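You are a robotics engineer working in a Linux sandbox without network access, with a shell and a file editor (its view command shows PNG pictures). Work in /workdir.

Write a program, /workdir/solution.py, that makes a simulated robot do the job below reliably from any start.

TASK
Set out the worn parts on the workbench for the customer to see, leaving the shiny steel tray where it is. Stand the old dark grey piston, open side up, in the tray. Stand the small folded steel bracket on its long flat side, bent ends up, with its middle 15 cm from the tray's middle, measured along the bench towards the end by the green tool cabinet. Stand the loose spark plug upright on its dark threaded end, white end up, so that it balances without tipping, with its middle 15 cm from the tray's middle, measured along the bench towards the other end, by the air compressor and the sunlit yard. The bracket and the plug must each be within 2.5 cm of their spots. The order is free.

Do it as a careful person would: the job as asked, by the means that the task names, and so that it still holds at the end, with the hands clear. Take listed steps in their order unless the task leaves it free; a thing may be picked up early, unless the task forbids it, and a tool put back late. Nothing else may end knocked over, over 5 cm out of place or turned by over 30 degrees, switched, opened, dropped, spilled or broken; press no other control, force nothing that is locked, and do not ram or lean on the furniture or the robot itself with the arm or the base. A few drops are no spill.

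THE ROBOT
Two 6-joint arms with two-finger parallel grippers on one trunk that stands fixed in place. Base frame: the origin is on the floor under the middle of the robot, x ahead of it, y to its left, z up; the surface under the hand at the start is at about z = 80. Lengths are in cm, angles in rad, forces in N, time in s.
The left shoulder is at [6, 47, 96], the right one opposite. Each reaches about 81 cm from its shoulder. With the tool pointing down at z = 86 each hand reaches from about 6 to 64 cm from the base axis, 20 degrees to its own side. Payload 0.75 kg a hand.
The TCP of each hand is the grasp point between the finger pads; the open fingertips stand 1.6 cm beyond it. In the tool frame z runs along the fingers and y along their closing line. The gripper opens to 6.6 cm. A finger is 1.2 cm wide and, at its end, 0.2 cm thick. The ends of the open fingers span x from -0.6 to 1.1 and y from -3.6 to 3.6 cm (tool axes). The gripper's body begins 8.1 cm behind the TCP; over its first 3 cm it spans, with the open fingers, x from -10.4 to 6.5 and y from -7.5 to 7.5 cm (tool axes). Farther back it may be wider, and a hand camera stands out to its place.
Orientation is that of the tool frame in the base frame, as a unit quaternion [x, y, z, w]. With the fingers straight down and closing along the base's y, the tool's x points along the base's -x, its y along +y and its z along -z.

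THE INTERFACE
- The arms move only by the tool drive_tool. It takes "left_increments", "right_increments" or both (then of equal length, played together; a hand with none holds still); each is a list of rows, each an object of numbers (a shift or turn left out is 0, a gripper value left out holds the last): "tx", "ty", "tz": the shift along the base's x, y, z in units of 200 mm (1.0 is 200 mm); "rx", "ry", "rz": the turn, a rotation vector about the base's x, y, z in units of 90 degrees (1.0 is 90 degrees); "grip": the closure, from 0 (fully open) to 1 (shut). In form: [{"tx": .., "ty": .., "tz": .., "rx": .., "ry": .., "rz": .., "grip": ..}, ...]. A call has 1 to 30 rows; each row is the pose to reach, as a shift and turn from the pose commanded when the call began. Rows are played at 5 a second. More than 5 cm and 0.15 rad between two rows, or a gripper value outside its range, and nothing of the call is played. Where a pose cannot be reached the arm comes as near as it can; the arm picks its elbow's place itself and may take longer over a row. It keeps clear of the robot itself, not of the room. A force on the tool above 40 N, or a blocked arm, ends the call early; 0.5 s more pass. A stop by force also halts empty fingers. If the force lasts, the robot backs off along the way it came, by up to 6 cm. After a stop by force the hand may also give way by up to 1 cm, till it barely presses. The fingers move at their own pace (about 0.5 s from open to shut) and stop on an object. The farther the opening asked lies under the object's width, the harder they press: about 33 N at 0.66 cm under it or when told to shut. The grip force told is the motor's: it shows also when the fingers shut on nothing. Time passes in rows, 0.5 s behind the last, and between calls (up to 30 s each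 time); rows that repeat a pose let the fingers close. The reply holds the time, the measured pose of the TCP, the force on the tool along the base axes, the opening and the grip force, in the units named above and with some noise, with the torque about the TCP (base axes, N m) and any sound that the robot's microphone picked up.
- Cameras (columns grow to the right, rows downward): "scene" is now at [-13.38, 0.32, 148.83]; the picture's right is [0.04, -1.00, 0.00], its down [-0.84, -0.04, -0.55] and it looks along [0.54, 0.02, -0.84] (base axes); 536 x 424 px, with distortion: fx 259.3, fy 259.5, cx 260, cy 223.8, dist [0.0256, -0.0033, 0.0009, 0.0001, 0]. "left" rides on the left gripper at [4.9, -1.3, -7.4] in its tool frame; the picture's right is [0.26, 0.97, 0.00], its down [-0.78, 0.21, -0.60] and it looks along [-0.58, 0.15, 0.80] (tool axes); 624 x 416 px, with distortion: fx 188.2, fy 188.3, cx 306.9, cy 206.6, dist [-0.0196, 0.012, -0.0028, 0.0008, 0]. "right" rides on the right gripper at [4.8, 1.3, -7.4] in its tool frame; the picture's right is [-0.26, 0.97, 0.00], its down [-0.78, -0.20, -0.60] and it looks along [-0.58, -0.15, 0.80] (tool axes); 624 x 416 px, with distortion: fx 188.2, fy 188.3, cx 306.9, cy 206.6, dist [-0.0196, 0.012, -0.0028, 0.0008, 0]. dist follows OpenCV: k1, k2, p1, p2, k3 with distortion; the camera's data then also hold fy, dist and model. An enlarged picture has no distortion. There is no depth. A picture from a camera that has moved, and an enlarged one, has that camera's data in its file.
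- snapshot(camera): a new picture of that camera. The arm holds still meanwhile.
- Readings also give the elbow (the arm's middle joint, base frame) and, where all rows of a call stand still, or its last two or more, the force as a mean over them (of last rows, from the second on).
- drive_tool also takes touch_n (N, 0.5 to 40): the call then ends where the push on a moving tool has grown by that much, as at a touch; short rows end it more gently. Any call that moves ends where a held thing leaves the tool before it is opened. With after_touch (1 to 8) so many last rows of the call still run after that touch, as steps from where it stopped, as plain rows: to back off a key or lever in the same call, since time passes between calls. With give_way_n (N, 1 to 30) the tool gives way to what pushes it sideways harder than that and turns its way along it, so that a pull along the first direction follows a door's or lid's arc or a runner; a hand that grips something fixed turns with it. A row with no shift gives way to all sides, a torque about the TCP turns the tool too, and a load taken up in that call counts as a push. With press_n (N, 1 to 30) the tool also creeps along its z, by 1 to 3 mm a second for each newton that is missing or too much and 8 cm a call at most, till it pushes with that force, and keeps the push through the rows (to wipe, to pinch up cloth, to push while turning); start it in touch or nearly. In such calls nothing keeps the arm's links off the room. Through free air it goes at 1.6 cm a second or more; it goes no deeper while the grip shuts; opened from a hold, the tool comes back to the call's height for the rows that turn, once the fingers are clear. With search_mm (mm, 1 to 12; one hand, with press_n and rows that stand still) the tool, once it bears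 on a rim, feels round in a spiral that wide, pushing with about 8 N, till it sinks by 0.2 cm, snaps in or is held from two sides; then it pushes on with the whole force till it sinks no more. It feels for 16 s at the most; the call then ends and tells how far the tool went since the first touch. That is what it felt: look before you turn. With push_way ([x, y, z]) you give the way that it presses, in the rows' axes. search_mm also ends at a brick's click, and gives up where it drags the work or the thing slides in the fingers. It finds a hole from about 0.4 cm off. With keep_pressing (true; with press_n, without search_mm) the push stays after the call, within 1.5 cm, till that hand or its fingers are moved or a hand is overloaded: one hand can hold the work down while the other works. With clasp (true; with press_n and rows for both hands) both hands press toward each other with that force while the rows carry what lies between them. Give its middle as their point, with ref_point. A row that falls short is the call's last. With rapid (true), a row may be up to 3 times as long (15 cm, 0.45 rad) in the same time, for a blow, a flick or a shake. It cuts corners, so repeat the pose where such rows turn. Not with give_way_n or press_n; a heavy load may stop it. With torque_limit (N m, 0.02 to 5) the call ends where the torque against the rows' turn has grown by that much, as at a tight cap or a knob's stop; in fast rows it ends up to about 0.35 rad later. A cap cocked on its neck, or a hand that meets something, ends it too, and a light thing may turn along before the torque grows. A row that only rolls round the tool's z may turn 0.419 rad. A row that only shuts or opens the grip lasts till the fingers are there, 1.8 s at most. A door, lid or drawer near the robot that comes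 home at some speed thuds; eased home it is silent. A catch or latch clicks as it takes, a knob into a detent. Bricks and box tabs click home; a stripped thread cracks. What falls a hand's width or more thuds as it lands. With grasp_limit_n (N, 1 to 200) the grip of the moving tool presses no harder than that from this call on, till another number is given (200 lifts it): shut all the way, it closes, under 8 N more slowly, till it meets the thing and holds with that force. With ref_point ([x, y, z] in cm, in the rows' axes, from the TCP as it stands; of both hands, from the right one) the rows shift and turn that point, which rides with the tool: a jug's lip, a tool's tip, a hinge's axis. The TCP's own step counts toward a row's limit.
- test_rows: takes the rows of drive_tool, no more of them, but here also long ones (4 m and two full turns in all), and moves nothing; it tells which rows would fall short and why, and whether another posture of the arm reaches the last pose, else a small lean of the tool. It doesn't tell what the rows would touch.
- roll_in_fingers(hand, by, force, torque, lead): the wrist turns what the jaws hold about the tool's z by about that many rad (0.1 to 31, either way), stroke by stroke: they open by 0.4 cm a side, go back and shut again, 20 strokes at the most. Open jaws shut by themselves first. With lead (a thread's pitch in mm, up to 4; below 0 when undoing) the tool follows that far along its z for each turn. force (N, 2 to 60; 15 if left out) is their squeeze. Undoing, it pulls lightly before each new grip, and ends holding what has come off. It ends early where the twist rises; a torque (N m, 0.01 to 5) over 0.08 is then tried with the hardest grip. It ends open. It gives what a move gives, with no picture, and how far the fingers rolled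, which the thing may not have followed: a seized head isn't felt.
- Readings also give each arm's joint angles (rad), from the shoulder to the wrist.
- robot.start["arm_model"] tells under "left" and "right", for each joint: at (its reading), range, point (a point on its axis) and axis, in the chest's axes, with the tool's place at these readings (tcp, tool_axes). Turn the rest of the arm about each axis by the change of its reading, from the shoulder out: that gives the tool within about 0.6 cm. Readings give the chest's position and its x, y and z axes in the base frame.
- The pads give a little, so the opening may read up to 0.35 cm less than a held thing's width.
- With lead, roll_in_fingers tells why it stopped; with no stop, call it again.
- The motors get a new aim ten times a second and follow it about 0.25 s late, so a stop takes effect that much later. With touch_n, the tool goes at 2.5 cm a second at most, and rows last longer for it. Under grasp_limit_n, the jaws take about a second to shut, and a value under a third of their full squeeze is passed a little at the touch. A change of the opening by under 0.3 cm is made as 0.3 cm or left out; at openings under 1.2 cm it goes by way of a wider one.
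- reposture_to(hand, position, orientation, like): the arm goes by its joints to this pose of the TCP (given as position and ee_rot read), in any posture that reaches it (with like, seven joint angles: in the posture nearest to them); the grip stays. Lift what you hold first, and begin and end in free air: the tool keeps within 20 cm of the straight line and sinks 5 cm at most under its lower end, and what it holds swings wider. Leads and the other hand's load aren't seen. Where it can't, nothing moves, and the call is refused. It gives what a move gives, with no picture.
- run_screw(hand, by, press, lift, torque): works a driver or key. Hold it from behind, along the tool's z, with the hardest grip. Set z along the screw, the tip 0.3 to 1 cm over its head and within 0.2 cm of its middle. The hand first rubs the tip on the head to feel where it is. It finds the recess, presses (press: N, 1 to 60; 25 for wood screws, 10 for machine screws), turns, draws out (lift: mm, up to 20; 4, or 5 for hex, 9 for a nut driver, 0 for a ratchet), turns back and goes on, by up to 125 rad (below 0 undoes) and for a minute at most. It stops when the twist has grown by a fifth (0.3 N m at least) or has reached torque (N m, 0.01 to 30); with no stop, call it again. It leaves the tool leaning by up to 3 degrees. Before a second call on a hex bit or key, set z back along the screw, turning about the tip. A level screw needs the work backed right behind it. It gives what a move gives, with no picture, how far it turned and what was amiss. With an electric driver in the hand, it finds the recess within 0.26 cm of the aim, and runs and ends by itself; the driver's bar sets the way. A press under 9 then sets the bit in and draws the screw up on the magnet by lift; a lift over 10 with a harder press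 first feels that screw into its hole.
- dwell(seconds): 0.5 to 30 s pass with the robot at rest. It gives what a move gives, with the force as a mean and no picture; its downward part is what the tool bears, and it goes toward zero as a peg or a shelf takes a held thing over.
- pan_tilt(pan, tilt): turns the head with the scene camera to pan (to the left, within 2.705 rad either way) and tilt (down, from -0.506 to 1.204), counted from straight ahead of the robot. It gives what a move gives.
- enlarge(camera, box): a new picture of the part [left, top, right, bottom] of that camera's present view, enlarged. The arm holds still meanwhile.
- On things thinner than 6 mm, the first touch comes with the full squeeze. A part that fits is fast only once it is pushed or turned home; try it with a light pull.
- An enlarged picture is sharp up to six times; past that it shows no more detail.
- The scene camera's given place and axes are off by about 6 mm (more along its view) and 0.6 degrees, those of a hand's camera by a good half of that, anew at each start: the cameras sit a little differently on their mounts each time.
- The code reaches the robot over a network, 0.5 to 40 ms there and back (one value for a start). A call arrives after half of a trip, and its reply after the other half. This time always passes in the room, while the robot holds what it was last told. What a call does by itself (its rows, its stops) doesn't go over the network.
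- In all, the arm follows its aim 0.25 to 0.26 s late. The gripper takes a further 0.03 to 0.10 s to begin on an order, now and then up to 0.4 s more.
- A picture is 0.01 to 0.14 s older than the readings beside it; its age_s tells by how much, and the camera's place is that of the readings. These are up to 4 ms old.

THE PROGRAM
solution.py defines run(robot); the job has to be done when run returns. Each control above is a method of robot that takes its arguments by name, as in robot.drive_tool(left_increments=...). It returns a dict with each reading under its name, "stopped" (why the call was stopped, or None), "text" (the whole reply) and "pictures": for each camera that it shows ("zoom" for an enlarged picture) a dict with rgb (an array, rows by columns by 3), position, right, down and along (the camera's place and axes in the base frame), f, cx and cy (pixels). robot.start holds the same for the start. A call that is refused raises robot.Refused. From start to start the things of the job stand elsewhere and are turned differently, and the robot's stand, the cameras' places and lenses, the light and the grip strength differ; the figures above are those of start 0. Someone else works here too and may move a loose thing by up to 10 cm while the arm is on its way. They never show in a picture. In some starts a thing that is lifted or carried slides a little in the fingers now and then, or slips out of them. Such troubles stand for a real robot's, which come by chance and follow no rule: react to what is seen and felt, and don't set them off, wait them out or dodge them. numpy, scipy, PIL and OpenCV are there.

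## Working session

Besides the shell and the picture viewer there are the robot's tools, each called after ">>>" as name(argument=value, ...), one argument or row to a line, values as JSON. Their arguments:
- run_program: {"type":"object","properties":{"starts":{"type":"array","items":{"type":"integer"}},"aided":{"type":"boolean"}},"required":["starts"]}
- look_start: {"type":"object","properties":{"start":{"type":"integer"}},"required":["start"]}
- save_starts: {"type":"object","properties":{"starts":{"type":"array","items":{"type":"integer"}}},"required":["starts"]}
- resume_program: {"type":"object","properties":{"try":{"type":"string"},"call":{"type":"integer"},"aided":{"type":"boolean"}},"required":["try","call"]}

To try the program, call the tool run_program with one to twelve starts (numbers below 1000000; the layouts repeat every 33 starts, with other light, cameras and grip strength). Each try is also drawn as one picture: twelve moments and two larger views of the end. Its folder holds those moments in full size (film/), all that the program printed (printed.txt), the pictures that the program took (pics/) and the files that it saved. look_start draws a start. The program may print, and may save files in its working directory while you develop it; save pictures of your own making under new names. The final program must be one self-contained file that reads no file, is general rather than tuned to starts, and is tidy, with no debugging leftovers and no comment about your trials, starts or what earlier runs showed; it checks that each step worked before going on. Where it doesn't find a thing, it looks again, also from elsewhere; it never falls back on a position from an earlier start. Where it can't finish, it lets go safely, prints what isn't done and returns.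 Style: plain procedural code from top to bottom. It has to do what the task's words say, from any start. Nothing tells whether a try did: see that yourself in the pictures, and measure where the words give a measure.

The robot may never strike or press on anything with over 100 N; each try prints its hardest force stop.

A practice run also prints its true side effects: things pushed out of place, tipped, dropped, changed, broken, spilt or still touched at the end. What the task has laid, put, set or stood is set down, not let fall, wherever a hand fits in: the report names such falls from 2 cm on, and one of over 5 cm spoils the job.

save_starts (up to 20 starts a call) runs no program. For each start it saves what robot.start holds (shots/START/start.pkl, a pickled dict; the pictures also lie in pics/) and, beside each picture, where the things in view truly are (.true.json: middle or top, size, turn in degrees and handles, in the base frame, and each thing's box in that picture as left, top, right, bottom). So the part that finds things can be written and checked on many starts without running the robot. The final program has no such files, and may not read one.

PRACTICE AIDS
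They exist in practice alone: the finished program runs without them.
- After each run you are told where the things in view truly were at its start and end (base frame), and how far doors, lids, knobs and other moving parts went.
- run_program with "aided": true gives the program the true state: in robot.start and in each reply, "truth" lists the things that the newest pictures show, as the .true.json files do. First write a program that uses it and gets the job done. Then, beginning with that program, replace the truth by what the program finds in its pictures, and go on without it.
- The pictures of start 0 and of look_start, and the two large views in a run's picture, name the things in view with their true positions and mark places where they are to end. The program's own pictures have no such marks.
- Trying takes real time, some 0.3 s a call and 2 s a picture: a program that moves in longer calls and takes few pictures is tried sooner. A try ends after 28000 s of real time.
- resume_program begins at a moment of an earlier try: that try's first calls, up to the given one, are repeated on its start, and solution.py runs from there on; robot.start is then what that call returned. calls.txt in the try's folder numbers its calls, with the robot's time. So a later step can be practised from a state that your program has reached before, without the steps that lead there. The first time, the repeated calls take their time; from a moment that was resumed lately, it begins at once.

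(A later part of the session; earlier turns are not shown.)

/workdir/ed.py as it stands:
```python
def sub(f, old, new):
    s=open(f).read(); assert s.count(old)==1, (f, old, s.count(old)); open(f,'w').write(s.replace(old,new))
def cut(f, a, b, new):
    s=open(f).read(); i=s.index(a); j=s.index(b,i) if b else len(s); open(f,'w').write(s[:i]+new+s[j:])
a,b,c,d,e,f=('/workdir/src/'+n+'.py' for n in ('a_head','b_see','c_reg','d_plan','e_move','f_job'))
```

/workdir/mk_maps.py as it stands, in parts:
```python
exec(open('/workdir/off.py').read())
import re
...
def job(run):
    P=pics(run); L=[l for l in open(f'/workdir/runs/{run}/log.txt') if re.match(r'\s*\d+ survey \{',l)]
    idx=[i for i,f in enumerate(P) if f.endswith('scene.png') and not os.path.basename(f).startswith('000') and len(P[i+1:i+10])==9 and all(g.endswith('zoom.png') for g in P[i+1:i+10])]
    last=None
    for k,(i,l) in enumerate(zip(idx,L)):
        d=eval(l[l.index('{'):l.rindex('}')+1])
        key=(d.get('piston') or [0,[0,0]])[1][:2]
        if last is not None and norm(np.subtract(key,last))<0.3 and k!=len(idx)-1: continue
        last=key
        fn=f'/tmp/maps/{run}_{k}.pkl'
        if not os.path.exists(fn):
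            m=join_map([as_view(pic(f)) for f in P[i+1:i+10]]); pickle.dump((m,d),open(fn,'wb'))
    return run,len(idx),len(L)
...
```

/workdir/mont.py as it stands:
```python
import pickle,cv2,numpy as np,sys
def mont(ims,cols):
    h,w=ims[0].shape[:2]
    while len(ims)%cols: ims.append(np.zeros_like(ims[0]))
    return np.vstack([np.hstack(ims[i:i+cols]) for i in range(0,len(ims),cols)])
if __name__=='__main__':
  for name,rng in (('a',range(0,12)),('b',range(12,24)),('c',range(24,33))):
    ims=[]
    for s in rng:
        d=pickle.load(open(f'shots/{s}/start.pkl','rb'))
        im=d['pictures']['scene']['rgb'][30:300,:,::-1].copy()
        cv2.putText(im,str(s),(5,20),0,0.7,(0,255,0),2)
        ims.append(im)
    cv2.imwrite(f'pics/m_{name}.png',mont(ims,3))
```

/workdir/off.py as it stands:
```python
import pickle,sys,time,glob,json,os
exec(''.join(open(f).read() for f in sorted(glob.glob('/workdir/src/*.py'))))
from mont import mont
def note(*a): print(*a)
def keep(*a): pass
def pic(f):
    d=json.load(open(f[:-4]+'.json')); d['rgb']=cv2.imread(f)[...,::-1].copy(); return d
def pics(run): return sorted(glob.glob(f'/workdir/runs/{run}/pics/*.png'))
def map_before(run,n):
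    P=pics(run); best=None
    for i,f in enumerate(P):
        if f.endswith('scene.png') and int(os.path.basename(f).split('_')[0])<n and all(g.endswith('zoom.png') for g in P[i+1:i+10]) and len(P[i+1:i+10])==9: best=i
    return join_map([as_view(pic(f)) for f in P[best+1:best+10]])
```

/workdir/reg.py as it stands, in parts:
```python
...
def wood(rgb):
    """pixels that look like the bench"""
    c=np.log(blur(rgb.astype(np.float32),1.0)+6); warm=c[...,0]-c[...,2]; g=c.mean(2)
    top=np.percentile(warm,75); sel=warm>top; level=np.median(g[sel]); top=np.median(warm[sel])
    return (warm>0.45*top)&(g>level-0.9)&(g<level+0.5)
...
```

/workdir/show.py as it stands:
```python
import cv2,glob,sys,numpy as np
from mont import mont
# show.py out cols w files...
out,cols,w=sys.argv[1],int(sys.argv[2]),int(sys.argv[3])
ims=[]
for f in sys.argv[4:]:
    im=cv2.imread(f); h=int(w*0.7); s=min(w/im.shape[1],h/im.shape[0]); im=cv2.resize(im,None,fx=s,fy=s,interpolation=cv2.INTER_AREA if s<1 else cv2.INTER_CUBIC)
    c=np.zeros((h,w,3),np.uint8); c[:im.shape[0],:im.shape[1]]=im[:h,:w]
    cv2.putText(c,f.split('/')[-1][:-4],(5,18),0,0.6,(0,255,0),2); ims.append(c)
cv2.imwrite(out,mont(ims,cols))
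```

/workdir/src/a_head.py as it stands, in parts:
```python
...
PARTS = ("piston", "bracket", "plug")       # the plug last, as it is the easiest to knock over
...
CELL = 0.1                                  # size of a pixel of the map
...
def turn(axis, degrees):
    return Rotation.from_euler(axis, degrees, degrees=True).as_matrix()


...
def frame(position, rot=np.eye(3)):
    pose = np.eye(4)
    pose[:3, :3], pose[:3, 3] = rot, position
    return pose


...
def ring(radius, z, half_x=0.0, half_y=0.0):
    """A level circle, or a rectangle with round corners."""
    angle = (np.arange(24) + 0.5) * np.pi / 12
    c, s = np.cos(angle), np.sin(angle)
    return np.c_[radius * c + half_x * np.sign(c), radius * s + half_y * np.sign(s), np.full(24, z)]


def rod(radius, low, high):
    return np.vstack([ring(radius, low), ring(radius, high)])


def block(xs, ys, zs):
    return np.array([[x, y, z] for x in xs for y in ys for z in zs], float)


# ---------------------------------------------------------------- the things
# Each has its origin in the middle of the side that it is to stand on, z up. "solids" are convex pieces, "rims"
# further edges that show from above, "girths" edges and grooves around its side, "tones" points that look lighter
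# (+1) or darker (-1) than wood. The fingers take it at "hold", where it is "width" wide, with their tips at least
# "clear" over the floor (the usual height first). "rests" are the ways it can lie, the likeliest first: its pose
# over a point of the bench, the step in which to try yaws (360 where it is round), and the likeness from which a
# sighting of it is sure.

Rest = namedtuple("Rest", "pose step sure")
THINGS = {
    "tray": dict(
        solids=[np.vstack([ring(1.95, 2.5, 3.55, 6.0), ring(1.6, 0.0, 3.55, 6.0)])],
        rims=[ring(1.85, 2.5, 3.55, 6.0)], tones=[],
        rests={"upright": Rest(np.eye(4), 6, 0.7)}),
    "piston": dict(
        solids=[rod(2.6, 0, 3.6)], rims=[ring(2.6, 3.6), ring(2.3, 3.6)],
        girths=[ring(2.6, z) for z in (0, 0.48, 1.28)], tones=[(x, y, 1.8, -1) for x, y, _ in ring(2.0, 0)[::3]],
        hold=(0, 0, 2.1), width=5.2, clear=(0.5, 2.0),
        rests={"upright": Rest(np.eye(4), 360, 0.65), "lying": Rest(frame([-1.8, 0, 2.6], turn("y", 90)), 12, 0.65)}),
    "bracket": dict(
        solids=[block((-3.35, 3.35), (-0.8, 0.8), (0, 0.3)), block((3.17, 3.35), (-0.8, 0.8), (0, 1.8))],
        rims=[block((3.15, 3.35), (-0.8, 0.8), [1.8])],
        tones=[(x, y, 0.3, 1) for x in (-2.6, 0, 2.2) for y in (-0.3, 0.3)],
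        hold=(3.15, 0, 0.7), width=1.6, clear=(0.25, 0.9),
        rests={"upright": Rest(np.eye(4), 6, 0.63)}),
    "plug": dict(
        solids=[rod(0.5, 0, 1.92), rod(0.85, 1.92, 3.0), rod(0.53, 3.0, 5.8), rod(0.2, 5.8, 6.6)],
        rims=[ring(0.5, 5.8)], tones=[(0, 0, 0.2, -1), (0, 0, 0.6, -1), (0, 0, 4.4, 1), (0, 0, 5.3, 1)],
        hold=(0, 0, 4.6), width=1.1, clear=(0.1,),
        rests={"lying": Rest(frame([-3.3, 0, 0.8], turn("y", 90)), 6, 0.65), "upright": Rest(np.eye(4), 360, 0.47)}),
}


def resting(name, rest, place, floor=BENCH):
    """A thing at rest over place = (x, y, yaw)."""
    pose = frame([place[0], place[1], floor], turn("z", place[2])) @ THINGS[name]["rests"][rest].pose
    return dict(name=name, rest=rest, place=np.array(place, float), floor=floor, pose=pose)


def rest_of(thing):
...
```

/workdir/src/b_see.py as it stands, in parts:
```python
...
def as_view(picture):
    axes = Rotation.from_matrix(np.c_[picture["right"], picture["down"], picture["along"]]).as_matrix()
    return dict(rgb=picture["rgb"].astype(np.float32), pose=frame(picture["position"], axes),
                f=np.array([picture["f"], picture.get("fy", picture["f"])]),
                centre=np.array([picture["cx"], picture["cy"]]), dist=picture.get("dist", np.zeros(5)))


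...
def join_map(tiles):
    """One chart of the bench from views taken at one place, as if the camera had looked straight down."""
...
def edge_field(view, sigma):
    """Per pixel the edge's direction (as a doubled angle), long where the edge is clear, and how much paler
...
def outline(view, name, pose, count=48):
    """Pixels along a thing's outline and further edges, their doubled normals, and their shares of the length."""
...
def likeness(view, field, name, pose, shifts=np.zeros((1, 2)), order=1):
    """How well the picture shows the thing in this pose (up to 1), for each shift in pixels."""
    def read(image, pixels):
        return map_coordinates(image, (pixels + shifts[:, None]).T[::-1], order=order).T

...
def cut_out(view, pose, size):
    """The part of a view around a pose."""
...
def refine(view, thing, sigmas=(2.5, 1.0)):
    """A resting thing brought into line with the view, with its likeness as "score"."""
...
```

```bash
cd /workdir; cat > sv.py <<'EOF'
import sys,re
for run in sys.argv[1:]:
    print('==',run); last={}; prev=''
    for l in open(f'/workdir/runs/{run}/log.txt'):
        o=None
        if re.match(r'\s*\d+ survey \{',l):
            d=eval(l[l.index('{'):l.rindex('}')+1]); ch=[]
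            for n in ('tray','piston','bracket','plug'):
                v=d.get(n); w=last.get(n)
                if (v is None)!=(w is None) or v and (v[0]!=w[0] or abs(v[1][0]-w[1][0])+abs(v[1][1]-w[1][1])>0.5):
                    ch.append(f"{n} {v[0][0]} ({v[1][0]:.1f},{v[1][1]:.1f},{v[1][2]:.0f}) {v[2]}" if v else n+' GONE')
            last=d; o='S: '+'; '.join(ch) if ch else None
        elif ' PLAN ' in l:
            o=re.sub(r"[',()\[\]]|lean|\.0\b",'',l[11:].strip()).replace('False','').replace('  ',' ')
            if o.endswith('None'): o=None if 'True' not in o else 'noplan '+o.split()[0]
        elif 'SETBACK' in l: o='!'+l[14:].strip().replace(' out of the fingers','')[:60]
        if o and o!=prev: print(o,end=' | ' if not o.startswith('S:') else '\n   '); prev=o
    print()
EOF
python sv.py 017_start8[6-9] 017_start9[01] | cut -c1-260
```

```text
== 017_start8[6-9]Traceback (most recent call last):
  File "/workdir/sv.py", line 4, in <module>
    for l in open(f'/workdir/runs/{run}/log.txt'):
             ~~~~^^^^^^^^^^^^^^^^^^^^^^^^^^^^^^^^
FileNotFoundError: [Errno 2] No such file or directory: '/workdir/runs/017_start8[6-9]/log.txt'
```

```bash
cd /workdir && python sv.py 017_start{86,87,88,89,90,91} | grep -v "^ *bracket left up[^|]*| !the bracket slipped | S: bracket u" | cut -c1-250
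```

```text
== 017_start86
S: tray u (52.1,-9.6,-0) 0.89; piston u (27.1,-12.0,0) 0.74; bracket u (31.4,17.4,90) 0.8; plug l (37.1,-18.2,-1) 0.68
   piston right up 52.1 -9.6 30 20 20 1.14 | !the piston slipped | S: piston l (27.1,-13.0,169) 0.74
   piston right up 52.1 -9.6 345 40 50 1.91 | !the piston slipped | S: piston GONE
   bracket left up 52 5.5 135 15 15 0.75 | !the bracket slipped | bracket left up 52 5.5 135 15 15 1.05 | !the bracket slipped | S: bracket u (45.8,8.2,111) 0.76
   plug right up 52.2 -24.6 90 25 65 2.05 | !the plug slipped | S: plug l (56.1,-24.6,320) 0.73
   plug right lying 35 -21 330 20 20 2.13 | !the plug slipped | S: plug l (48.2,-26.3,321) 0.71
   plug right up 52.2 -24.6 75 30 60 2.09 | !the plug slipped | S: plug l (48.7,-26.4,321) 0.72
   bracket left up 52 5.4 135 15 15 1.35 | !the bracket slipped | bracket left up 52 5.4 105 25 25 1.19 | !the bracket slipped | S: bracket u (50.9,5.1,122) 0.75
   bracket left up 52 5.4 120 20 20 1.63 | !the bracket slipped | plug right up 52.2 -24.5 75 30 60 2.46 | !the plug slipped | S: plug l (50.7,-19.0,2) 0.71
   noplan plug | bracket left up 52 5.5 105 25 25 1.99 | S: bracket u (52.0,5.7,107) 0.75
   noplan plug | 
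== 017_start87
S: tray u (53.8,-9.4,-0) 0.88; piston u (25.2,-4.3,0) 0.69; bracket u (33.1,18.9,90) 0.8; plug l (35.7,-17.7,0) 0.69
   piston right up 53.8 -9.4 0 30 30 1.22 | !the piston slipped | S: piston u (28.4,-7.6,0) 0.73
   piston right up 53.8 -9.4 285 20 20 1.28 | !the piston slipped | S: piston u (43.1,-11.8,0) 0.8
   piston right up 53.8 -9.4 30 30 30 1.22 | !the piston slipped | S: piston u (42.7,-14.0,0) 0.8
   bracket left up 53.8 5.6 135 10 10 1.91 | !the bracket slipped | plug right lying 41 -24 330 0 0 1.79 | !the plug slipped | S: plug l (39.0,-20.7,342) 0.68
   plug right up 53.8 -24.4 75 30 60 1.65 | !the plug slipped | S: plug u (41.4,-16.7,0) 0.52
   noplan plug | piston right up 53.8 -9.4 135 20 20 1.37 | !the piston slipped | S: piston l (54.4,-5.5,334) 0.72; plug u (42.3,-17.5,0) 0.46
   plug right up 53.8 -24.2 345 10 10 0.26 | !the plug is not as expected | S: plug l (45.3,-17.8,170) 0.59
   piston True left lying 35 -6 330 50 50 8.11 | piston left lying 35 -6 330 48 51 3.97 | !(held) the left arm was stopped: stopped in row 1 (left hand | S: piston l (35.2,-6.1,331) 0.73
   piston right up 53.8 -9.2 345 35 55 2.77 | S: piston u (53.9,-9.6,345) 0.72
   bracket left up 53.8 5.8 0 35 35 2.02 | !the bracket slipped | bracket left up 53.8 5.8 105 35 35 2.13 | !the bracket slipped | bracket left up 53.8 5.8 105 30 30 1.87 | !the bracket slipped | S: bracket u (41.1,11.8,108) 0.76
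   plug right up 53.8 -24.2 75 40 50 1.49 | !the plug is not as expected | S: plug GONE
   bracket left up 53.8 5.8 135 15 15 1.67 | S: bracket u (53.9,5.5,135) 0.75; plug u (51.5,7.3,0) 0.44
   plug right up 53.8 -24.2 0 50 50 2.83 | !the plug is not as expected | S: plug GONE
   
== 017_start88
S: tray u (53.9,-9.2,-0) 0.87; piston u (42.3,-0.8,0) 0.72; bracket u (34.9,13.2,90) 0.81; plug l (36.1,-14.8,-0) 0.7
   piston right up 53.9 -9.2 345 30 30 1.26 | !the piston slipped | S: piston GONE
   plug right up 54.3 -24.3 90 25 65 2.12 | !the plug slipped | S: plug l (48.6,-23.6,118) 0.58
   plug right up 54.3 -24.3 75 35 55 1.48 | !the right hand did not get where it should | S: tray u (54.4,-9.0,3) 0.86
   plug right up 54.5 -24 75 40 50 1.38 | plug right up 54.5 -24 75 51 51 0.93 | !(held) the plug could not be made out in the fingers | plug right up 54.5 -24 75 51 51 0.94 | !(held) the plug could not be made out in the fingers | plug right up 54.5
   piston right lying 35 -6 300 25 25 3.61 | !the piston slipped | piston right lying 35 -6 300 20 20 3.42 | !the piston slipped | S: piston l (41.5,-23.2,272) 0.63
   bracket left up 54.3 6 120 25 25 1.24 | !the bracket slipped | bracket left up 54.3 6 120 25 25 1.56 | !the bracket slipped | S: bracket u (54.3,5.7,108) 0.74
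   piston right up 54.4 -9 0 40 50 1.99 | !the piston slipped | S: piston u (54.2,-11.4,0) 0.77
   piston right up 54.4 -9 15 40 40 1.53 | S: piston u (54.7,-8.7,15) 0.76
   bracket left up 54.3 6 105 40 40 1.28 | S: bracket u (54.6,6.0,106) 0.74
   
== 017_start89
S: tray u (56.2,-7.2,-0) 0.89; piston u (30.5,8.6,0) 0.7; bracket u (43.3,6.3,90) 0.8; plug l (36.1,-18.1,-1) 0.69
   piston right up 56.2 -7.2 345 30 30 1.67 | !the piston slipped | S: piston u (39.1,1.7,0) 0.76; bracket u (50.6,9.5,97) 0.78
   piston right up 56.2 -7.2 330 30 30 1.62 | !the piston slipped | S: piston GONE
   plug right up 56.1 -22.2 75 30 60 1.74 | !the plug slipped | S: plug l (35.2,-12.7,-3) 0.68
   plug right up 56.1 -22.2 90 25 65 2.37 | !the plug slipped | S: plug l (43.6,-10.2,25) 0.67
   plug right lying 35 -18 330 10 10 1.83 | !the plug slipped | S: plug l (44.1,-11.3,32) 0.66
   bracket left up 56.3 7.8 120 25 25 1.24 | !the bracket slipped | bracket left up 56.3 7.8 120 25 25 1.55 | !the bracket slipped | S: bracket u (55.1,7.3,116) 0.76
   plug right lying 35 -18 120 10 10 2.09 | !the plug slipped | S: plug l (39.2,-15.3,76) 0.63
   plug right up 56 -22.2 90 20 70 2.47 | !the plug slipped | S: plug l (35.5,-15.2,100) 0.61
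   plug right up 56.1 -22.2 75 30 60 1.67 | S: plug u (55.9,-22.2,75) 0.57
   bracket left up 56.3 7.8 105 45 45 1.76 | S: bracket u (56.6,7.5,107) 0.75
   
== 017_start90
S: tray u (62.9,5.3,180) 0.84; piston u (33.0,11.9,0) 0.73; bracket u (34.3,20.9,90) 0.8; plug l (36.4,-8.3,0) 0.69
   piston left up 62.9 5.3 75 40 40 3.21 | !the piston slipped | S: piston l (36.8,8.8,263) 0.68
   piston left lying 35 0 180 10 10 4.9 | !the piston slipped | S: piston GONE
   bracket left up 62.9 20.3 135 20 20 1.17 | !the bracket slipped | S: bracket GONE
   plug right up 63 -9.7 75 20 70 3.13 | !the plug slipped | S: plug l (37.5,-8.2,361) 0.69
   plug right up 63 -9.7 75 20 70 3.68 | !the plug slipped | S: plug l (37.6,-8.7,3) 0.69
   plug right up 63 -9.7 75 20 70 4.03 | !the plug slipped | S: plug l (61.9,-6.2,9) 0.69
   plug right lying 35 -9 330 50 50 5.49 | !the plug slipped | S: plug l (59.9,-4.0,1) 0.71
   noplan plug | 
== 017_start91
S: tray u (57.8,-10.0,-0) 0.86; piston u (33.2,6.8,0) 0.7; bracket u (39.6,-2.1,90) 0.78; plug l (36.5,-18.8,-1) 0.69
   piston right up 57.8 -10 345 30 30 1.6 | !the piston slipped | S: piston l (47.8,-13.5,38) 0.63
   piston right lying 32 -9 330 10 10 2.89 | !the piston slipped | S: piston l (39.7,-8.6,300) 0.64
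   piston right up 57.8 -10 0 40 50 2.02 | !the piston slipped | S: piston u (55.8,-11.7,0) 0.62
   bracket left up 57.8 5 105 35 35 1.79 | !the bracket slipped | plug right up 57.7 -25 75 25 65 1.83 | !the plug slipped | plug right up 57.7 -25 75 25 65 2.12 | !the plug slipped | S: plug l (37.5,-16.0,392) 0.65
   plug right up 57.7 -25 75 20 70 2.48 | !the plug slipped | S: plug l (51.7,-18.6,137) 0.59
   piston right up 57.8 -10 15 30 30 1.66 | !the piston slipped | S: piston u (56.3,-10.6,180) 0.67
   piston right up 57.4 -10.1 195 40 40 1.9 | S: piston u (57.3,-10.1,15) 0.74
   noplan plug | bracket left up 57.5 4.9 105 35 35 2.53 | S: bracket u (57.8,4.8,104) 0.73
   noplan plug | 
```

```bash
cd /workdir && cat > mk_all.py <<'EOF'
exec(open('/workdir/off.py').read())
import re
def surveys(run):
    P=pics(run); L=[l for l in open(f'/workdir/runs/{run}/log.txt') if re.match(r'\s*\d+ survey \{',l)]
    idx=[i for i,f in enumerate(P) if f.endswith('scene.png') and not os.path.basename(f).startswith('000') and len(P[i+1:i+10])==9 and all(g.endswith('zoom.png') for g in P[i+1:i+10])]
    return [(P[i+1:i+10],eval(l[l.index('{'):l.rindex('}')+1])) for i,l in zip(idx,L)]
def getmap(run,k):
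    S=surveys(run); k%=len(S); fn=f'/tmp/maps/{run}_{k}.pkl'
    if not os.path.exists(fn): pickle.dump((join_map([as_view(pic(f)) for f in S[k][0]]),S[k][1]),open(fn,'wb'))
    return pickle.load(open(fn,'rb'))
def crop(m,x,y,r=9,size=330):
    v=cut_out(m,frame([x,y,80]),r); im=v['rgb'][::-1,::-1,::-1].clip(0,255).astype(np.uint8); k=size/max(im.shape[:2])
    return cv2.resize(im,None,fx=k,fy=k,interpolation=cv2.INTER_CUBIC)
def sheet(items,cols,out='/tmp/v.png',size=330):
    rows=(len(items)+cols-1)//cols; S=np.zeros((rows*size,cols*size,3),np.uint8)
    for i,(t,im) in enumerate(items):
        y,x=i//cols*size,i%cols*size; S[y:y+im.shape[0],x:x+im.shape[1]]=im[:size,:size]; cv2.putText(S,t,(x+3,y+14),0,0.45,(0,255,0),1)
    cv2.imwrite(out,S)
EOF
cat > /tmp/t.py <<'EOF'
exec(open('/workdir/mk_all.py').read())
for r in (86,87,88,89,90,91):
    print(r,[(k,''.join(n[:2]+' ' for n in PARTS if n not in d)) for k,(_,d) in enumerate(surveys(f'017_start{r}')) if len(d)<4][:12])
I=[]
for r,k,x,y in [(86,-1,26,-4),(86,-1,50,-17),(87,-1,46,-17),(88,1,52,-9),(89,-1,58,-7),(90,-1,36,3),(90,-1,44,20),(90,-1,61,-2),(91,-1,53,-16),(88,6,49,-22)]:
    m,d=getmap(f'017_start{r}',k); I.append((f'{r} {k}',crop(m,x,y)))
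sheet(I,5)
EOF
python /tmp/t.py
```

```text
86 [(2, 'pi '), (3, 'pi '), (4, 'pi '), (5, 'pi '), (6, 'pi '), (7, 'pi '), (8, 'pi '), (9, 'pi '), (10, 'pi '), (11, 'pi '), (12, 'pi '), (13, 'pi ')]
87 [(16, 'pl '), (18, 'pl '), (19, 'pl '), (20, 'pl ')]
88 [(1, 'pi '), (2, 'pi '), (3, 'pi '), (4, 'pi '), (5, 'pi '), (6, 'pi ')]
89 [(2, 'pi '), (3, 'pi '), (4, 'pi '), (5, 'pi '), (6, 'pi '), (7, 'pi '), (8, 'pi '), (9, 'pi '), (10, 'pi '), (11, 'pi '), (12, 'pi '), (13, 'pi ')]
90 [(2, 'pi '), (3, 'pi br '), (4, 'pi br '), (5, 'pi br '), (6, 'pi br '), (7, 'pi br '), (8, 'pi br '), (9, 'pi br ')]
91 []
```

View /tmp/v.png

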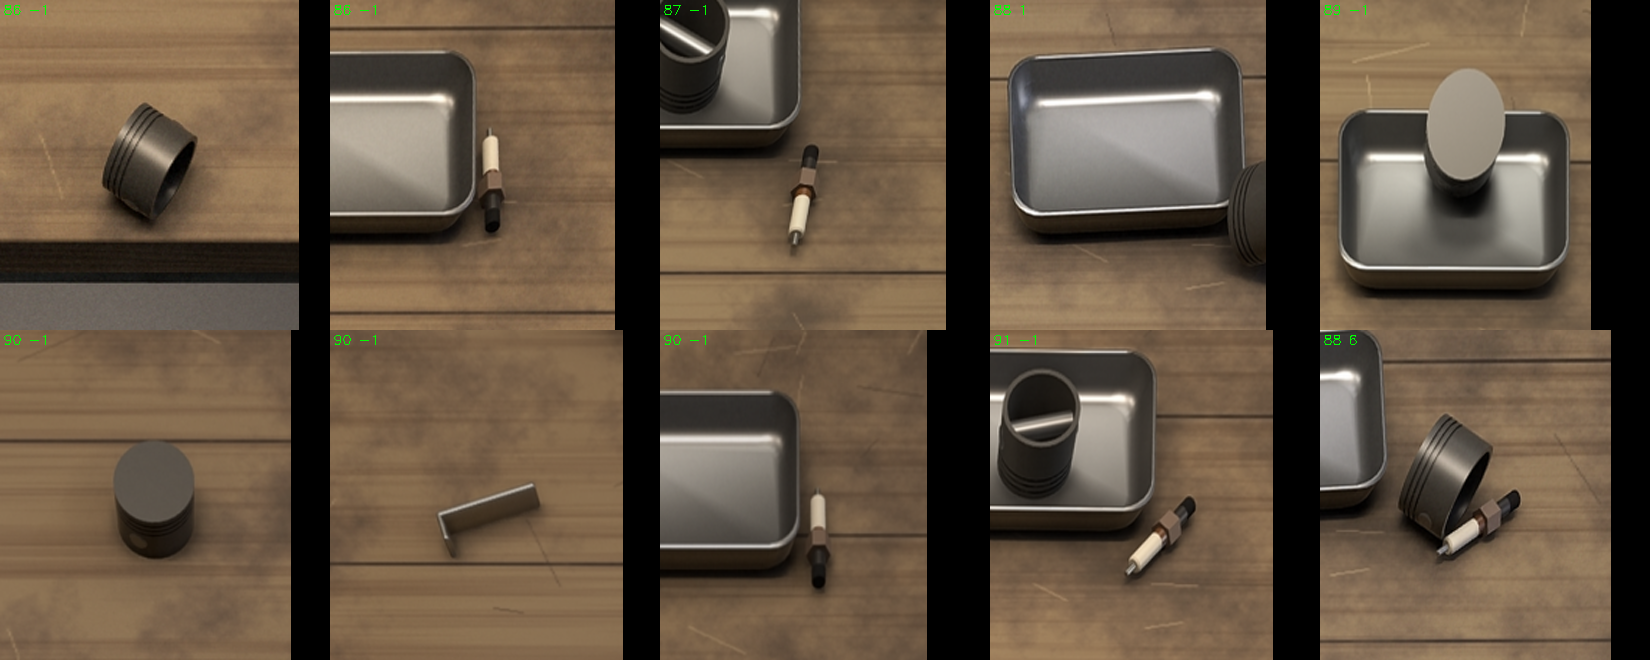

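```bash
cd /workdir && cat >> mk_all.py <<'EOF'
def overlay(m,t,r=6,size=330):
    v=cut_out(m,frame([*t['place'][:2],80]),r); im=v['rgb'][...,::-1].clip(0,255).astype(np.uint8); k=size/max(im.shape[:2])
    im=cv2.resize(im,None,fx=k,fy=k,interpolation=cv2.INTER_CUBIC); p,_,s=outline(v,t['name'],t['pose'])
    for q in p[s>0]: cv2.circle(im,tuple(np.clip((q+0.5)*k-0.5,-99,999).round().astype(int).tolist()),1,(0,255,0),-1)
    return im[::-1,::-1].copy()
def local(m,name,rest,x,y,yaws=None,fl=80):
    v=cut_out(m,frame([x,y,80]),12); fld=edge_field(v,2.0); sh=np.mgrid[-24:25:3,-24:25:3].reshape(2,-1).T; c=[]
    for yaw in (np.arange(0,360,THINGS[name]['rests'][rest].step) if yaws is None else yaws):
        s=likeness(v,fld,name,resting(name,rest,(x,y,yaw),fl)['pose'],sh,0); c.append((s.max(),*(np.array([x,y])+CELL*sh[s.argmax(),::-1]),yaw))
    return max((refine(m,resting(name,rest,g[1:],fl)) for g in sorted(c)[-3:]),key=lambda t:t['score'])
def parts(m,t):
    v=cut_out(m,t['pose'],11); f=edge_field(v,1.0); T=THINGS[t['name']]; tones=T['tones']; T['tones']=[]
    e=likeness(v,f,t['name'],t['pose'])[0]; T['tones']=tones
    return f"{t['score']:.2f} e{e:.2f} t{(t['score']-0.75*e)/0.25:.2f}"
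EOF
cat > /tmp/t.py <<'EOF'
exec(open('/workdir/mk_all.py').read())
I=[]
for r,k,n,x,y in [(86,-1,'piston',26,-4),(86,1,'piston',27,-13),(88,1,'piston',48,-19),(88,6,'piston',49,-20),(90,1,'piston',37,9),(91,1,'piston',48,-13.5),(91,2,'piston',40,-8.6),
   (87,-1,'plug',45,-18),(88,6,'plug',48,-23),(91,-1,'plug',52,-18.6),(86,-1,'plug',50.7,-19),(89,0,'plug',36,-18),(89,12,'plug',39,-15),(89,13,'plug',35.5,-15),(86,6,'plug',56,-24.6)]:
    m,d=getmap(f'017_start{r}',k); t=local(m,n,'lying',x,y); I.append((f'{r} {k} {t["place"][2]:.0f} '+parts(m,t),overlay(m,t)))
sheet(I,5)
EOF
python /tmp/t.py
```

```text
(no output)
```

View /tmp/v.png

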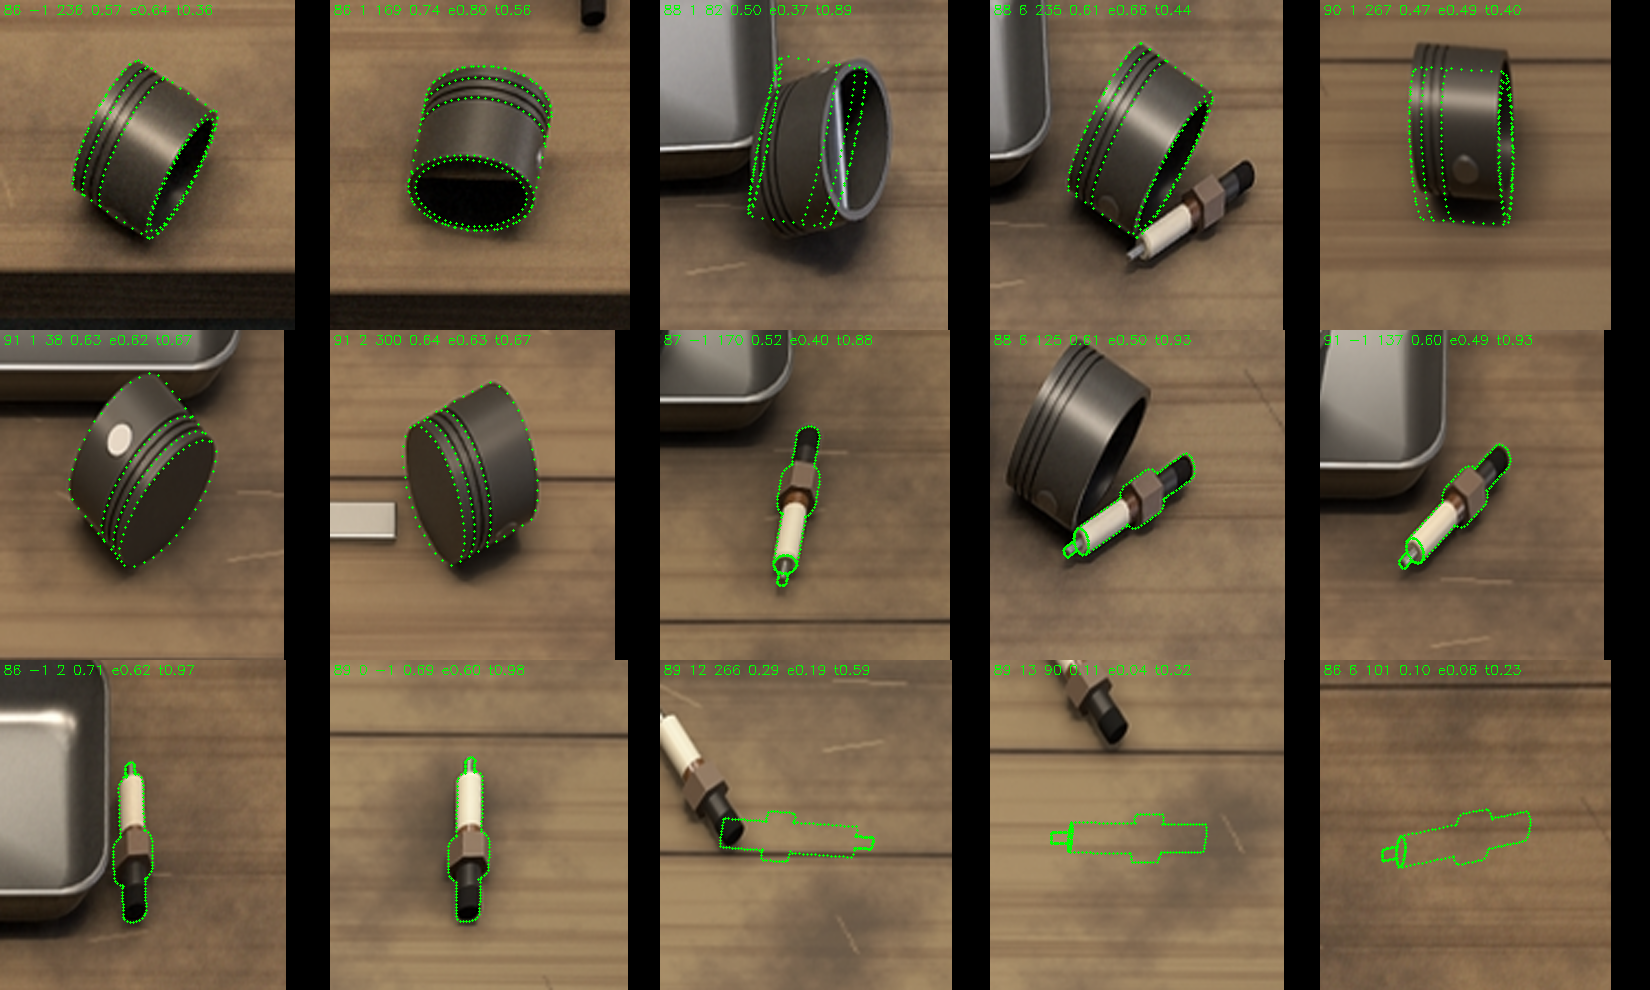

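```bash
cd /workdir && grep -n "force on the tool passed" -B12 runs/017_start87/log.txt | cut -c1-190 | head -16; grep -n "did not get where" -B8 runs/017_start88/log.txt | cut -c1-170;  grep -E "measure|locate FAILED" runs/017_start88/log.txt | tail -14 | cut -c1-170; ls runs/017_start88/k*near* | head -3; python show.py /tmp/v.png 4 400 $(ls runs/017_start88/k*near* runs/017_start88/k*far* | sed -n '1,2p;5,6p')
```

```text
764-  322    drive l 1 [ 0.23 -0.04 -1.24  0.    0.    0.  ] -> [52.05 -4.22 86.85] w 6.59 F [-10.5, 12.8, 4.4]   []
765-  322   settle 4 [ 0.05 -0.03 -0.04  0.3   0.64  0.  ]
766-  322    drive l 2 [ 1.96 -1.08 -1.5   0.    0.    0.  ] -> [54.06 -5.46 85.22] w 6.59 F [-19.3, 23.5, 4.2]   []
767-  322    drive l 1 [ 0.65 -0.22 -0.41  0.    0.    0.  ] -> [54.68 -5.62 84.82] w 6.59 F [-20.0, 24.8, 3.6]   []
768-  322   settle 2 [ 0.03 -0.06 -0.01  0.6   0.47  0.4 ]
769-  322    drive l 1 [ 0.03 -0.06 -0.51  0.    0.    0.  ] -> [54.73 -5.68 84.35] w 6.59 F [-19.7, 24.6, 4.6]   []
770-  322   settle 1 [-0.02  0.   -0.04  0.46  0.34  0.34]
771-  322   at pick [-0.02  0.   -0.04  0.46  0.34  0.34]
772-  322    drive l 5 [0. 0. 0. 0. 0. 0.] -> [54.77 -5.67 84.35] w 5.03 F [-10.3, 12.5, 3.9]   []
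773-  322  travel left 11 [54.77 -5.67 91.03] [35.47 -6.26 87.91] min x 35.47
774-  322    drive l 3 [-0.   -0.    6.68  0.    0.    0.  ] -> [54.56 -5.36 87.11] w 5.03 F [-1.7, 2.2, -9.8]   []
775-  322    drive l 2 [ 0.21 -0.31  3.92  0.    0.    0.  ] -> [55.21 -6.13 93.63] w 5.03 F [-15.8, 19.8, -4.7]   []
776:  322    drive l 1 [-0.25  0.26 -1.5   0.    0.    0.  ] -> [54.85 -5.66 89.81] w 5.03 F [13.4, -17.5, 0.2]  stopped in row 1 (left hand): the force on the tool passed its limit at 40 N 
777-  322 PLAN piston False ('left', 'lying', [35.0, -6.0, 330.0], 'lean', (48.0), (51.0), (3.97))
778:  322 SETBACK (held) the left arm was stopped: stopped in row 1 (left hand): the force on the tool passed i
854-  462    off [-0.1   0.07  0.26 -0.18 -0.72 -0.22]
855-  462   settle 0 [-0.1   0.07  0.26 -0.18 -0.72 -0.22]
856-  462    drive r 5 [0. 0. 0. 0. 0. 0.] -> [ 46.11 -18.44  87.16] w 3.09 F [-11.6, -14.5, 1.1]   []
857-  464   locate (415, 474) change [ 0.05 -0.39  0.19  2.17  3.04 -1.23]
858-  464   seen plug [-0.07 -0.01  0.58] 0.62
859-  464    drive r 1 [ 0.28 -0.65 -1.5  -0.94 -1.59  0.63] -> [ 46.58 -19.21  86.31] w 3.09 F [2.1, 2.4, 4.5]   []
860-  464    drive r 1 [ 0.08 -0.61 -1.5  -0.99 -0.98  0.38] -> [ 46.92 -19.39  86.16] w 3.06 F [6.5, 13.7, 18.8]   []
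861-  464   settle 2 [-0.19 -0.86 -2.43 -1.35  1.21  0.03]
862:  464 SETBACK the right hand did not get where it should
  550   measure first [-0.02  0.06 -0.1 ] [ 0.03 -0.12] 3.29 [0.54 0.25]
  553   measure [-0.01  0.05 -0.08] [ 0.03 -0.15] 1.88 [0.54 0.25] at [ 54.43 -24.18  81.07] tilt [ 0.5  -0.16]
  556   measure [-0.01 -0.02  0.05] [0.12 0.28] -0.13 [0.52 0.44] at [ 54.59 -24.15  83.55] tilt [-1.07 -0.25]
  559   measure first [-0.01  0.07 -0.14] [-0.16 -0.35] 3.3 [0.53 0.29]
  562   measure [-0.01  0.07 -0.11] [-0.05 -0.3 ] 1.6 [0.54 0.28] at [ 54.43 -24.09  81.28] tilt [0.44 0.08]
  564   measure [ 0.    0.03 -0.05] [ 0.11 -0.35] 0.28 [0.53 0.45] at [ 54.79 -24.15  83.49] tilt [-2.91 -0.18]
  568   measure first [-0.02  0.09 -0.13] [-0.17  0.37] 3.78 [0.54 0.32]
  571   measure [-0.02  0.09 -0.13] [-0.17  0.36] 3.52 [0.54 0.32] at [ 54.27 -24.04  81.41] tilt [-0.36 -0.12]
  574   measure first [-0.   -0.06  0.06] [ 0.05 -0.28] 1.85 [0.54 0.25]
  577   measure [-0.   -0.06  0.06] [ 0.05 -0.28] 1.85 [0.54 0.25] at [ 54.61 -24.11  80.78] tilt [-0.06 -0.24]
  580   measure [ 0.01 -0.06  0.08] [ 0.08 -0.58] 0.72 [0.53 0.43] at [ 54.86 -24.29  83.4 ] tilt [-0.87  0.04]
  582   measure first [0.   0.   0.05] [0.01 0.67] 3.5 [0.54 0.25]
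  586   measure [0.   0.   0.05] [0.01 0.67] 3.5 [0.54 0.25] at [ 54.29 -24.14  81.25] tilt [0.85 0.04]
  700   locate FAILED
runs/017_start88/k36_near.png
runs/017_start88/k38_near.png
runs/017_start88/k40_near.png
```

View /tmp/v.png

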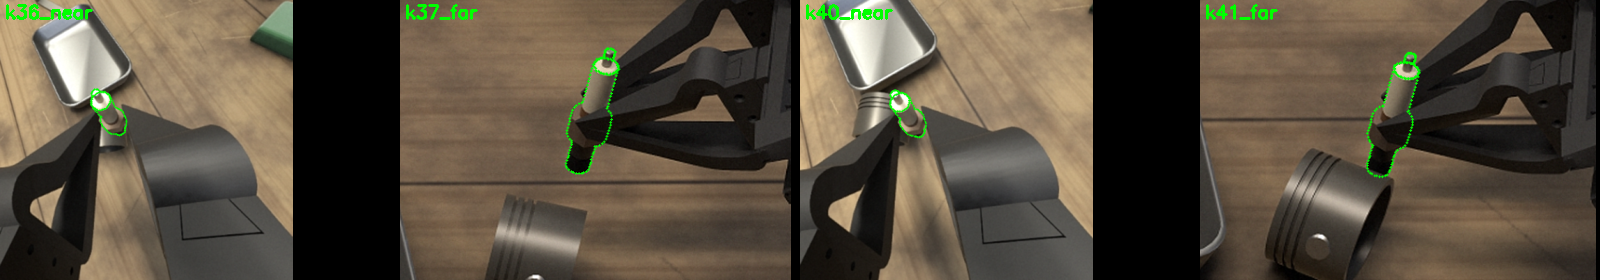

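```bash
cd /workdir && rm -rf src_v2 && cp -r src src_v2 && cat > /tmp/e.py <<'EOF'
exec(open('/workdir/ed.py').read())
cut(a,'# Each has its origin','def resting(','''# Each has its origin in the middle of the side that it is to stand on, z up. "solids" are convex pieces, "rims"
# further edges that show from above, "girths" edges and grooves around its side, "tones" points that look lighter
# (+1) or darker (-1) than wood. The fingers take it at "hold", where it is "width" wide, with their tips at least
# "clear" over the floor (the usual height first); they drag it by pressing over its "middle". "rests" are the ways
# it can lie, the likeliest first: its pose over a point of the bench, the step in which to try yaws (360 where it
# is round), and the likeness from which a sighting is sure.

Rest = namedtuple("Rest", "pose step sure")
THINGS = {
    "tray": dict(
        solids=[np.vstack([ring(1.95, 2.5, 3.55, 6.0), ring(1.6, 0.0, 3.55, 6.0)])],
        rims=[ring(1.85, 2.5, 3.55, 6.0)], tones=[],
        rests={"upright": Rest(np.eye(4), 6, 0.7)}),
    "piston": dict(
        solids=[rod(2.6, 0, 3.6)], rims=[ring(2.6, 3.6), ring(2.3, 3.6)],
        girths=[ring(2.6, z) for z in (0, 0.48, 1.28)], tones=[(x, y, 1.8, -1) for x, y, _ in ring(2.0, 0)[::3]],
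        hold=(0, 0, 2.1), width=5.2, clear=(0.5, 2.0), middle=(0, 0, 1.8),
        rests={"upright": Rest(np.eye(4), 360, 0.65),
               "lying": Rest(frame([-1.8, 0, 2.6], turn("y", 90)), 12, 0.65),
               "inverted": Rest(frame([0, 0, 3.6], turn("y", 180)), 360, 0.65)}),
    "bracket": dict(
        solids=[block((-3.35, 3.35), (-0.8, 0.8), (0, 0.3)), block((3.17, 3.35), (-0.8, 0.8), (0, 1.8))],
        rims=[block((3.15, 3.35), (-0.8, 0.8), [1.8])],
        tones=[(x, y, 0.3, 1) for x in (-2.6, 0, 2.2) for y in (-0.3, 0.3)],
        hold=(3.15, 0, 0.7), width=1.6, clear=(0.25, 0.9), middle=(0.5, 0, 0.15),
        rests={"upright": Rest(np.eye(4), 6, 0.63),
               "on its left edge": Rest(frame([0, 0, 0.8], turn("x", -90)), 9, 0.63),
               "on its right edge": Rest(frame([0, 0, 0.8], turn("x", 90)), 9, 0.63)}),
    "plug": dict(
        solids=[rod(0.5, 0, 1.92), rod(0.85, 1.92, 3.0), rod(0.53, 3.0, 5.8), rod(0.2, 5.8, 6.6)],
        rims=[ring(0.5, 5.8)], tones=[(0, 0, 0.2, -1), (0, 0, 0.6, -1), (0, 0, 4.4, 1), (0, 0, 5.3, 1)],
        hold=(0, 0, 4.6), width=1.1, clear=(0.1,), middle=(0, 0, 2.5),
        rests={"lying": Rest(frame([-3.3, 0, 0.8], turn("y", 90)), 6, 0.6),
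               "upright": Rest(np.eye(4), 360, 0.47)}),
}


''')
EOF
python /tmp/e.py; cat > /tmp/t.py <<'EOF'
exec(open('/workdir/mk_all.py').read())
I=[]
def show(run,k,n,x,y,fl=80):
    m,d=getmap(run,k)
    if x is None: x,y=d[n][1][:2]
    R=[local(m,n,r,x,y,fl=fl) for r in THINGS[n]['rests']]
    print(run,k,' | '.join(t['rest'][-10:]+' '+parts(m,t) for t in R)); return m,R
m,R=show('017_start90',-1,'bracket',43.7,20); I+=[(t['rest'],overlay(m,t)) for t in R]
m,R=show('017_start90',-1,'piston',36,2.5); I+=[(t['rest'],overlay(m,t)) for t in R[::2]]
m,R=show('017_start89',-1,'piston',58.5,-7.5,80.4); I+=[(t['rest'],overlay(m,t)) for t in R]
m,R=show('017_start88',1,'piston',48,-19); I+=[(t['rest'],overlay(m,t)) for t in R[::2]]
sheet(I,5)
for r,k in [('016_start76',0),('016_start76',4),('016_start79',0),('016_start82',3),('016_start84',5),('011_start37',3),('011_start57',3),('012_start65',7),('012_start60',7),('012_start62',0),('017_start91',3)]:
    show(r,k,'piston',None,None,80.4 if k else 80)
for r,k in [('016_start76',0),('016_start76',4),('016_start84',5),('011_start57',3),('016_start85',3)]: show(r,k,'bracket',None,None)
EOF
python /tmp/t.py
```

```text
017_start90 -1 upright 0.35 e0.44 t0.08 |  left edge 0.41 e0.41 t0.39 | right edge 0.37 e0.35 t0.45
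017_start90 -1 upright 0.52 e0.61 t0.28 | lying 0.41 e0.44 t0.31 | inverted 0.57 e0.66 t0.29
017_start89 -1 upright 0.30 e0.31 t0.27 | lying 0.29 e0.20 t0.56 | inverted 0.39 e0.35 t0.49
017_start88 1 upright 0.50 e0.36 t0.92 | lying 0.50 e0.37 t0.89 | inverted 0.49 e0.36 t0.88
016_start76 0 upright 0.70 e0.72 t0.65 | lying 0.55 e0.50 t0.70 | inverted 0.67 e0.62 t0.81
016_start76 4 upright 0.66 e0.68 t0.62 | lying 0.62 e0.57 t0.74 | inverted 0.65 e0.58 t0.86
016_start79 0 upright 0.70 e0.71 t0.68 | lying 0.50 e0.45 t0.67 | inverted 0.66 e0.61 t0.82
016_start82 3 upright 0.69 e0.70 t0.67 | lying 0.64 e0.59 t0.80 | inverted 0.66 e0.58 t0.88
016_start84 5 upright 0.77 e0.73 t0.88 | lying 0.62 e0.52 t0.93 | inverted 0.67 e0.59 t0.89
011_start37 3 upright 0.69 e0.65 t0.78 | lying 0.62 e0.59 t0.72 | inverted 0.63 e0.58 t0.77
011_start57 3 upright 0.68 e0.66 t0.73 | lying 0.61 e0.50 t0.96 | inverted 0.62 e0.54 t0.88
012_start65 7 upright 0.67 e0.68 t0.63 | lying 0.62 e0.54 t0.83 | inverted 0.66 e0.58 t0.91
012_start60 7 upright 0.65 e0.69 t0.55 | lying 0.64 e0.57 t0.87 | inverted 0.63 e0.58 t0.78
012_start62 0 upright 0.68 e0.69 t0.65 | lying 0.45 e0.34 t0.79 | inverted 0.68 e0.63 t0.84
017_start91 3 upright 0.62 e0.62 t0.64 | lying 0.59 e0.49 t0.89 | inverted 0.61 e0.52 t0.88
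016_start76 0 upright 0.80 e0.76 t0.94 |  left edge 0.72 e0.64 t0.94 | right edge 0.79 e0.75 t0.94
016_start76 4 upright 0.75 e0.70 t0.88 |  left edge 0.71 e0.66 t0.88 | right edge 0.78 e0.75 t0.88
016_start84 5 upright 0.70 e0.70 t0.71 |  left edge 0.57 e0.52 t0.74 | right edge 0.64 e0.61 t0.73
011_start57 3 upright 0.65 e0.70 t0.50 |  left edge 0.49 e0.46 t0.58 | right edge 0.53 e0.52 t0.56
016_start85 3 upright 0.71 e0.69 t0.77 |  left edge 0.60 e0.54 t0.79 | right edge 0.65 e0.60 t0.80
```

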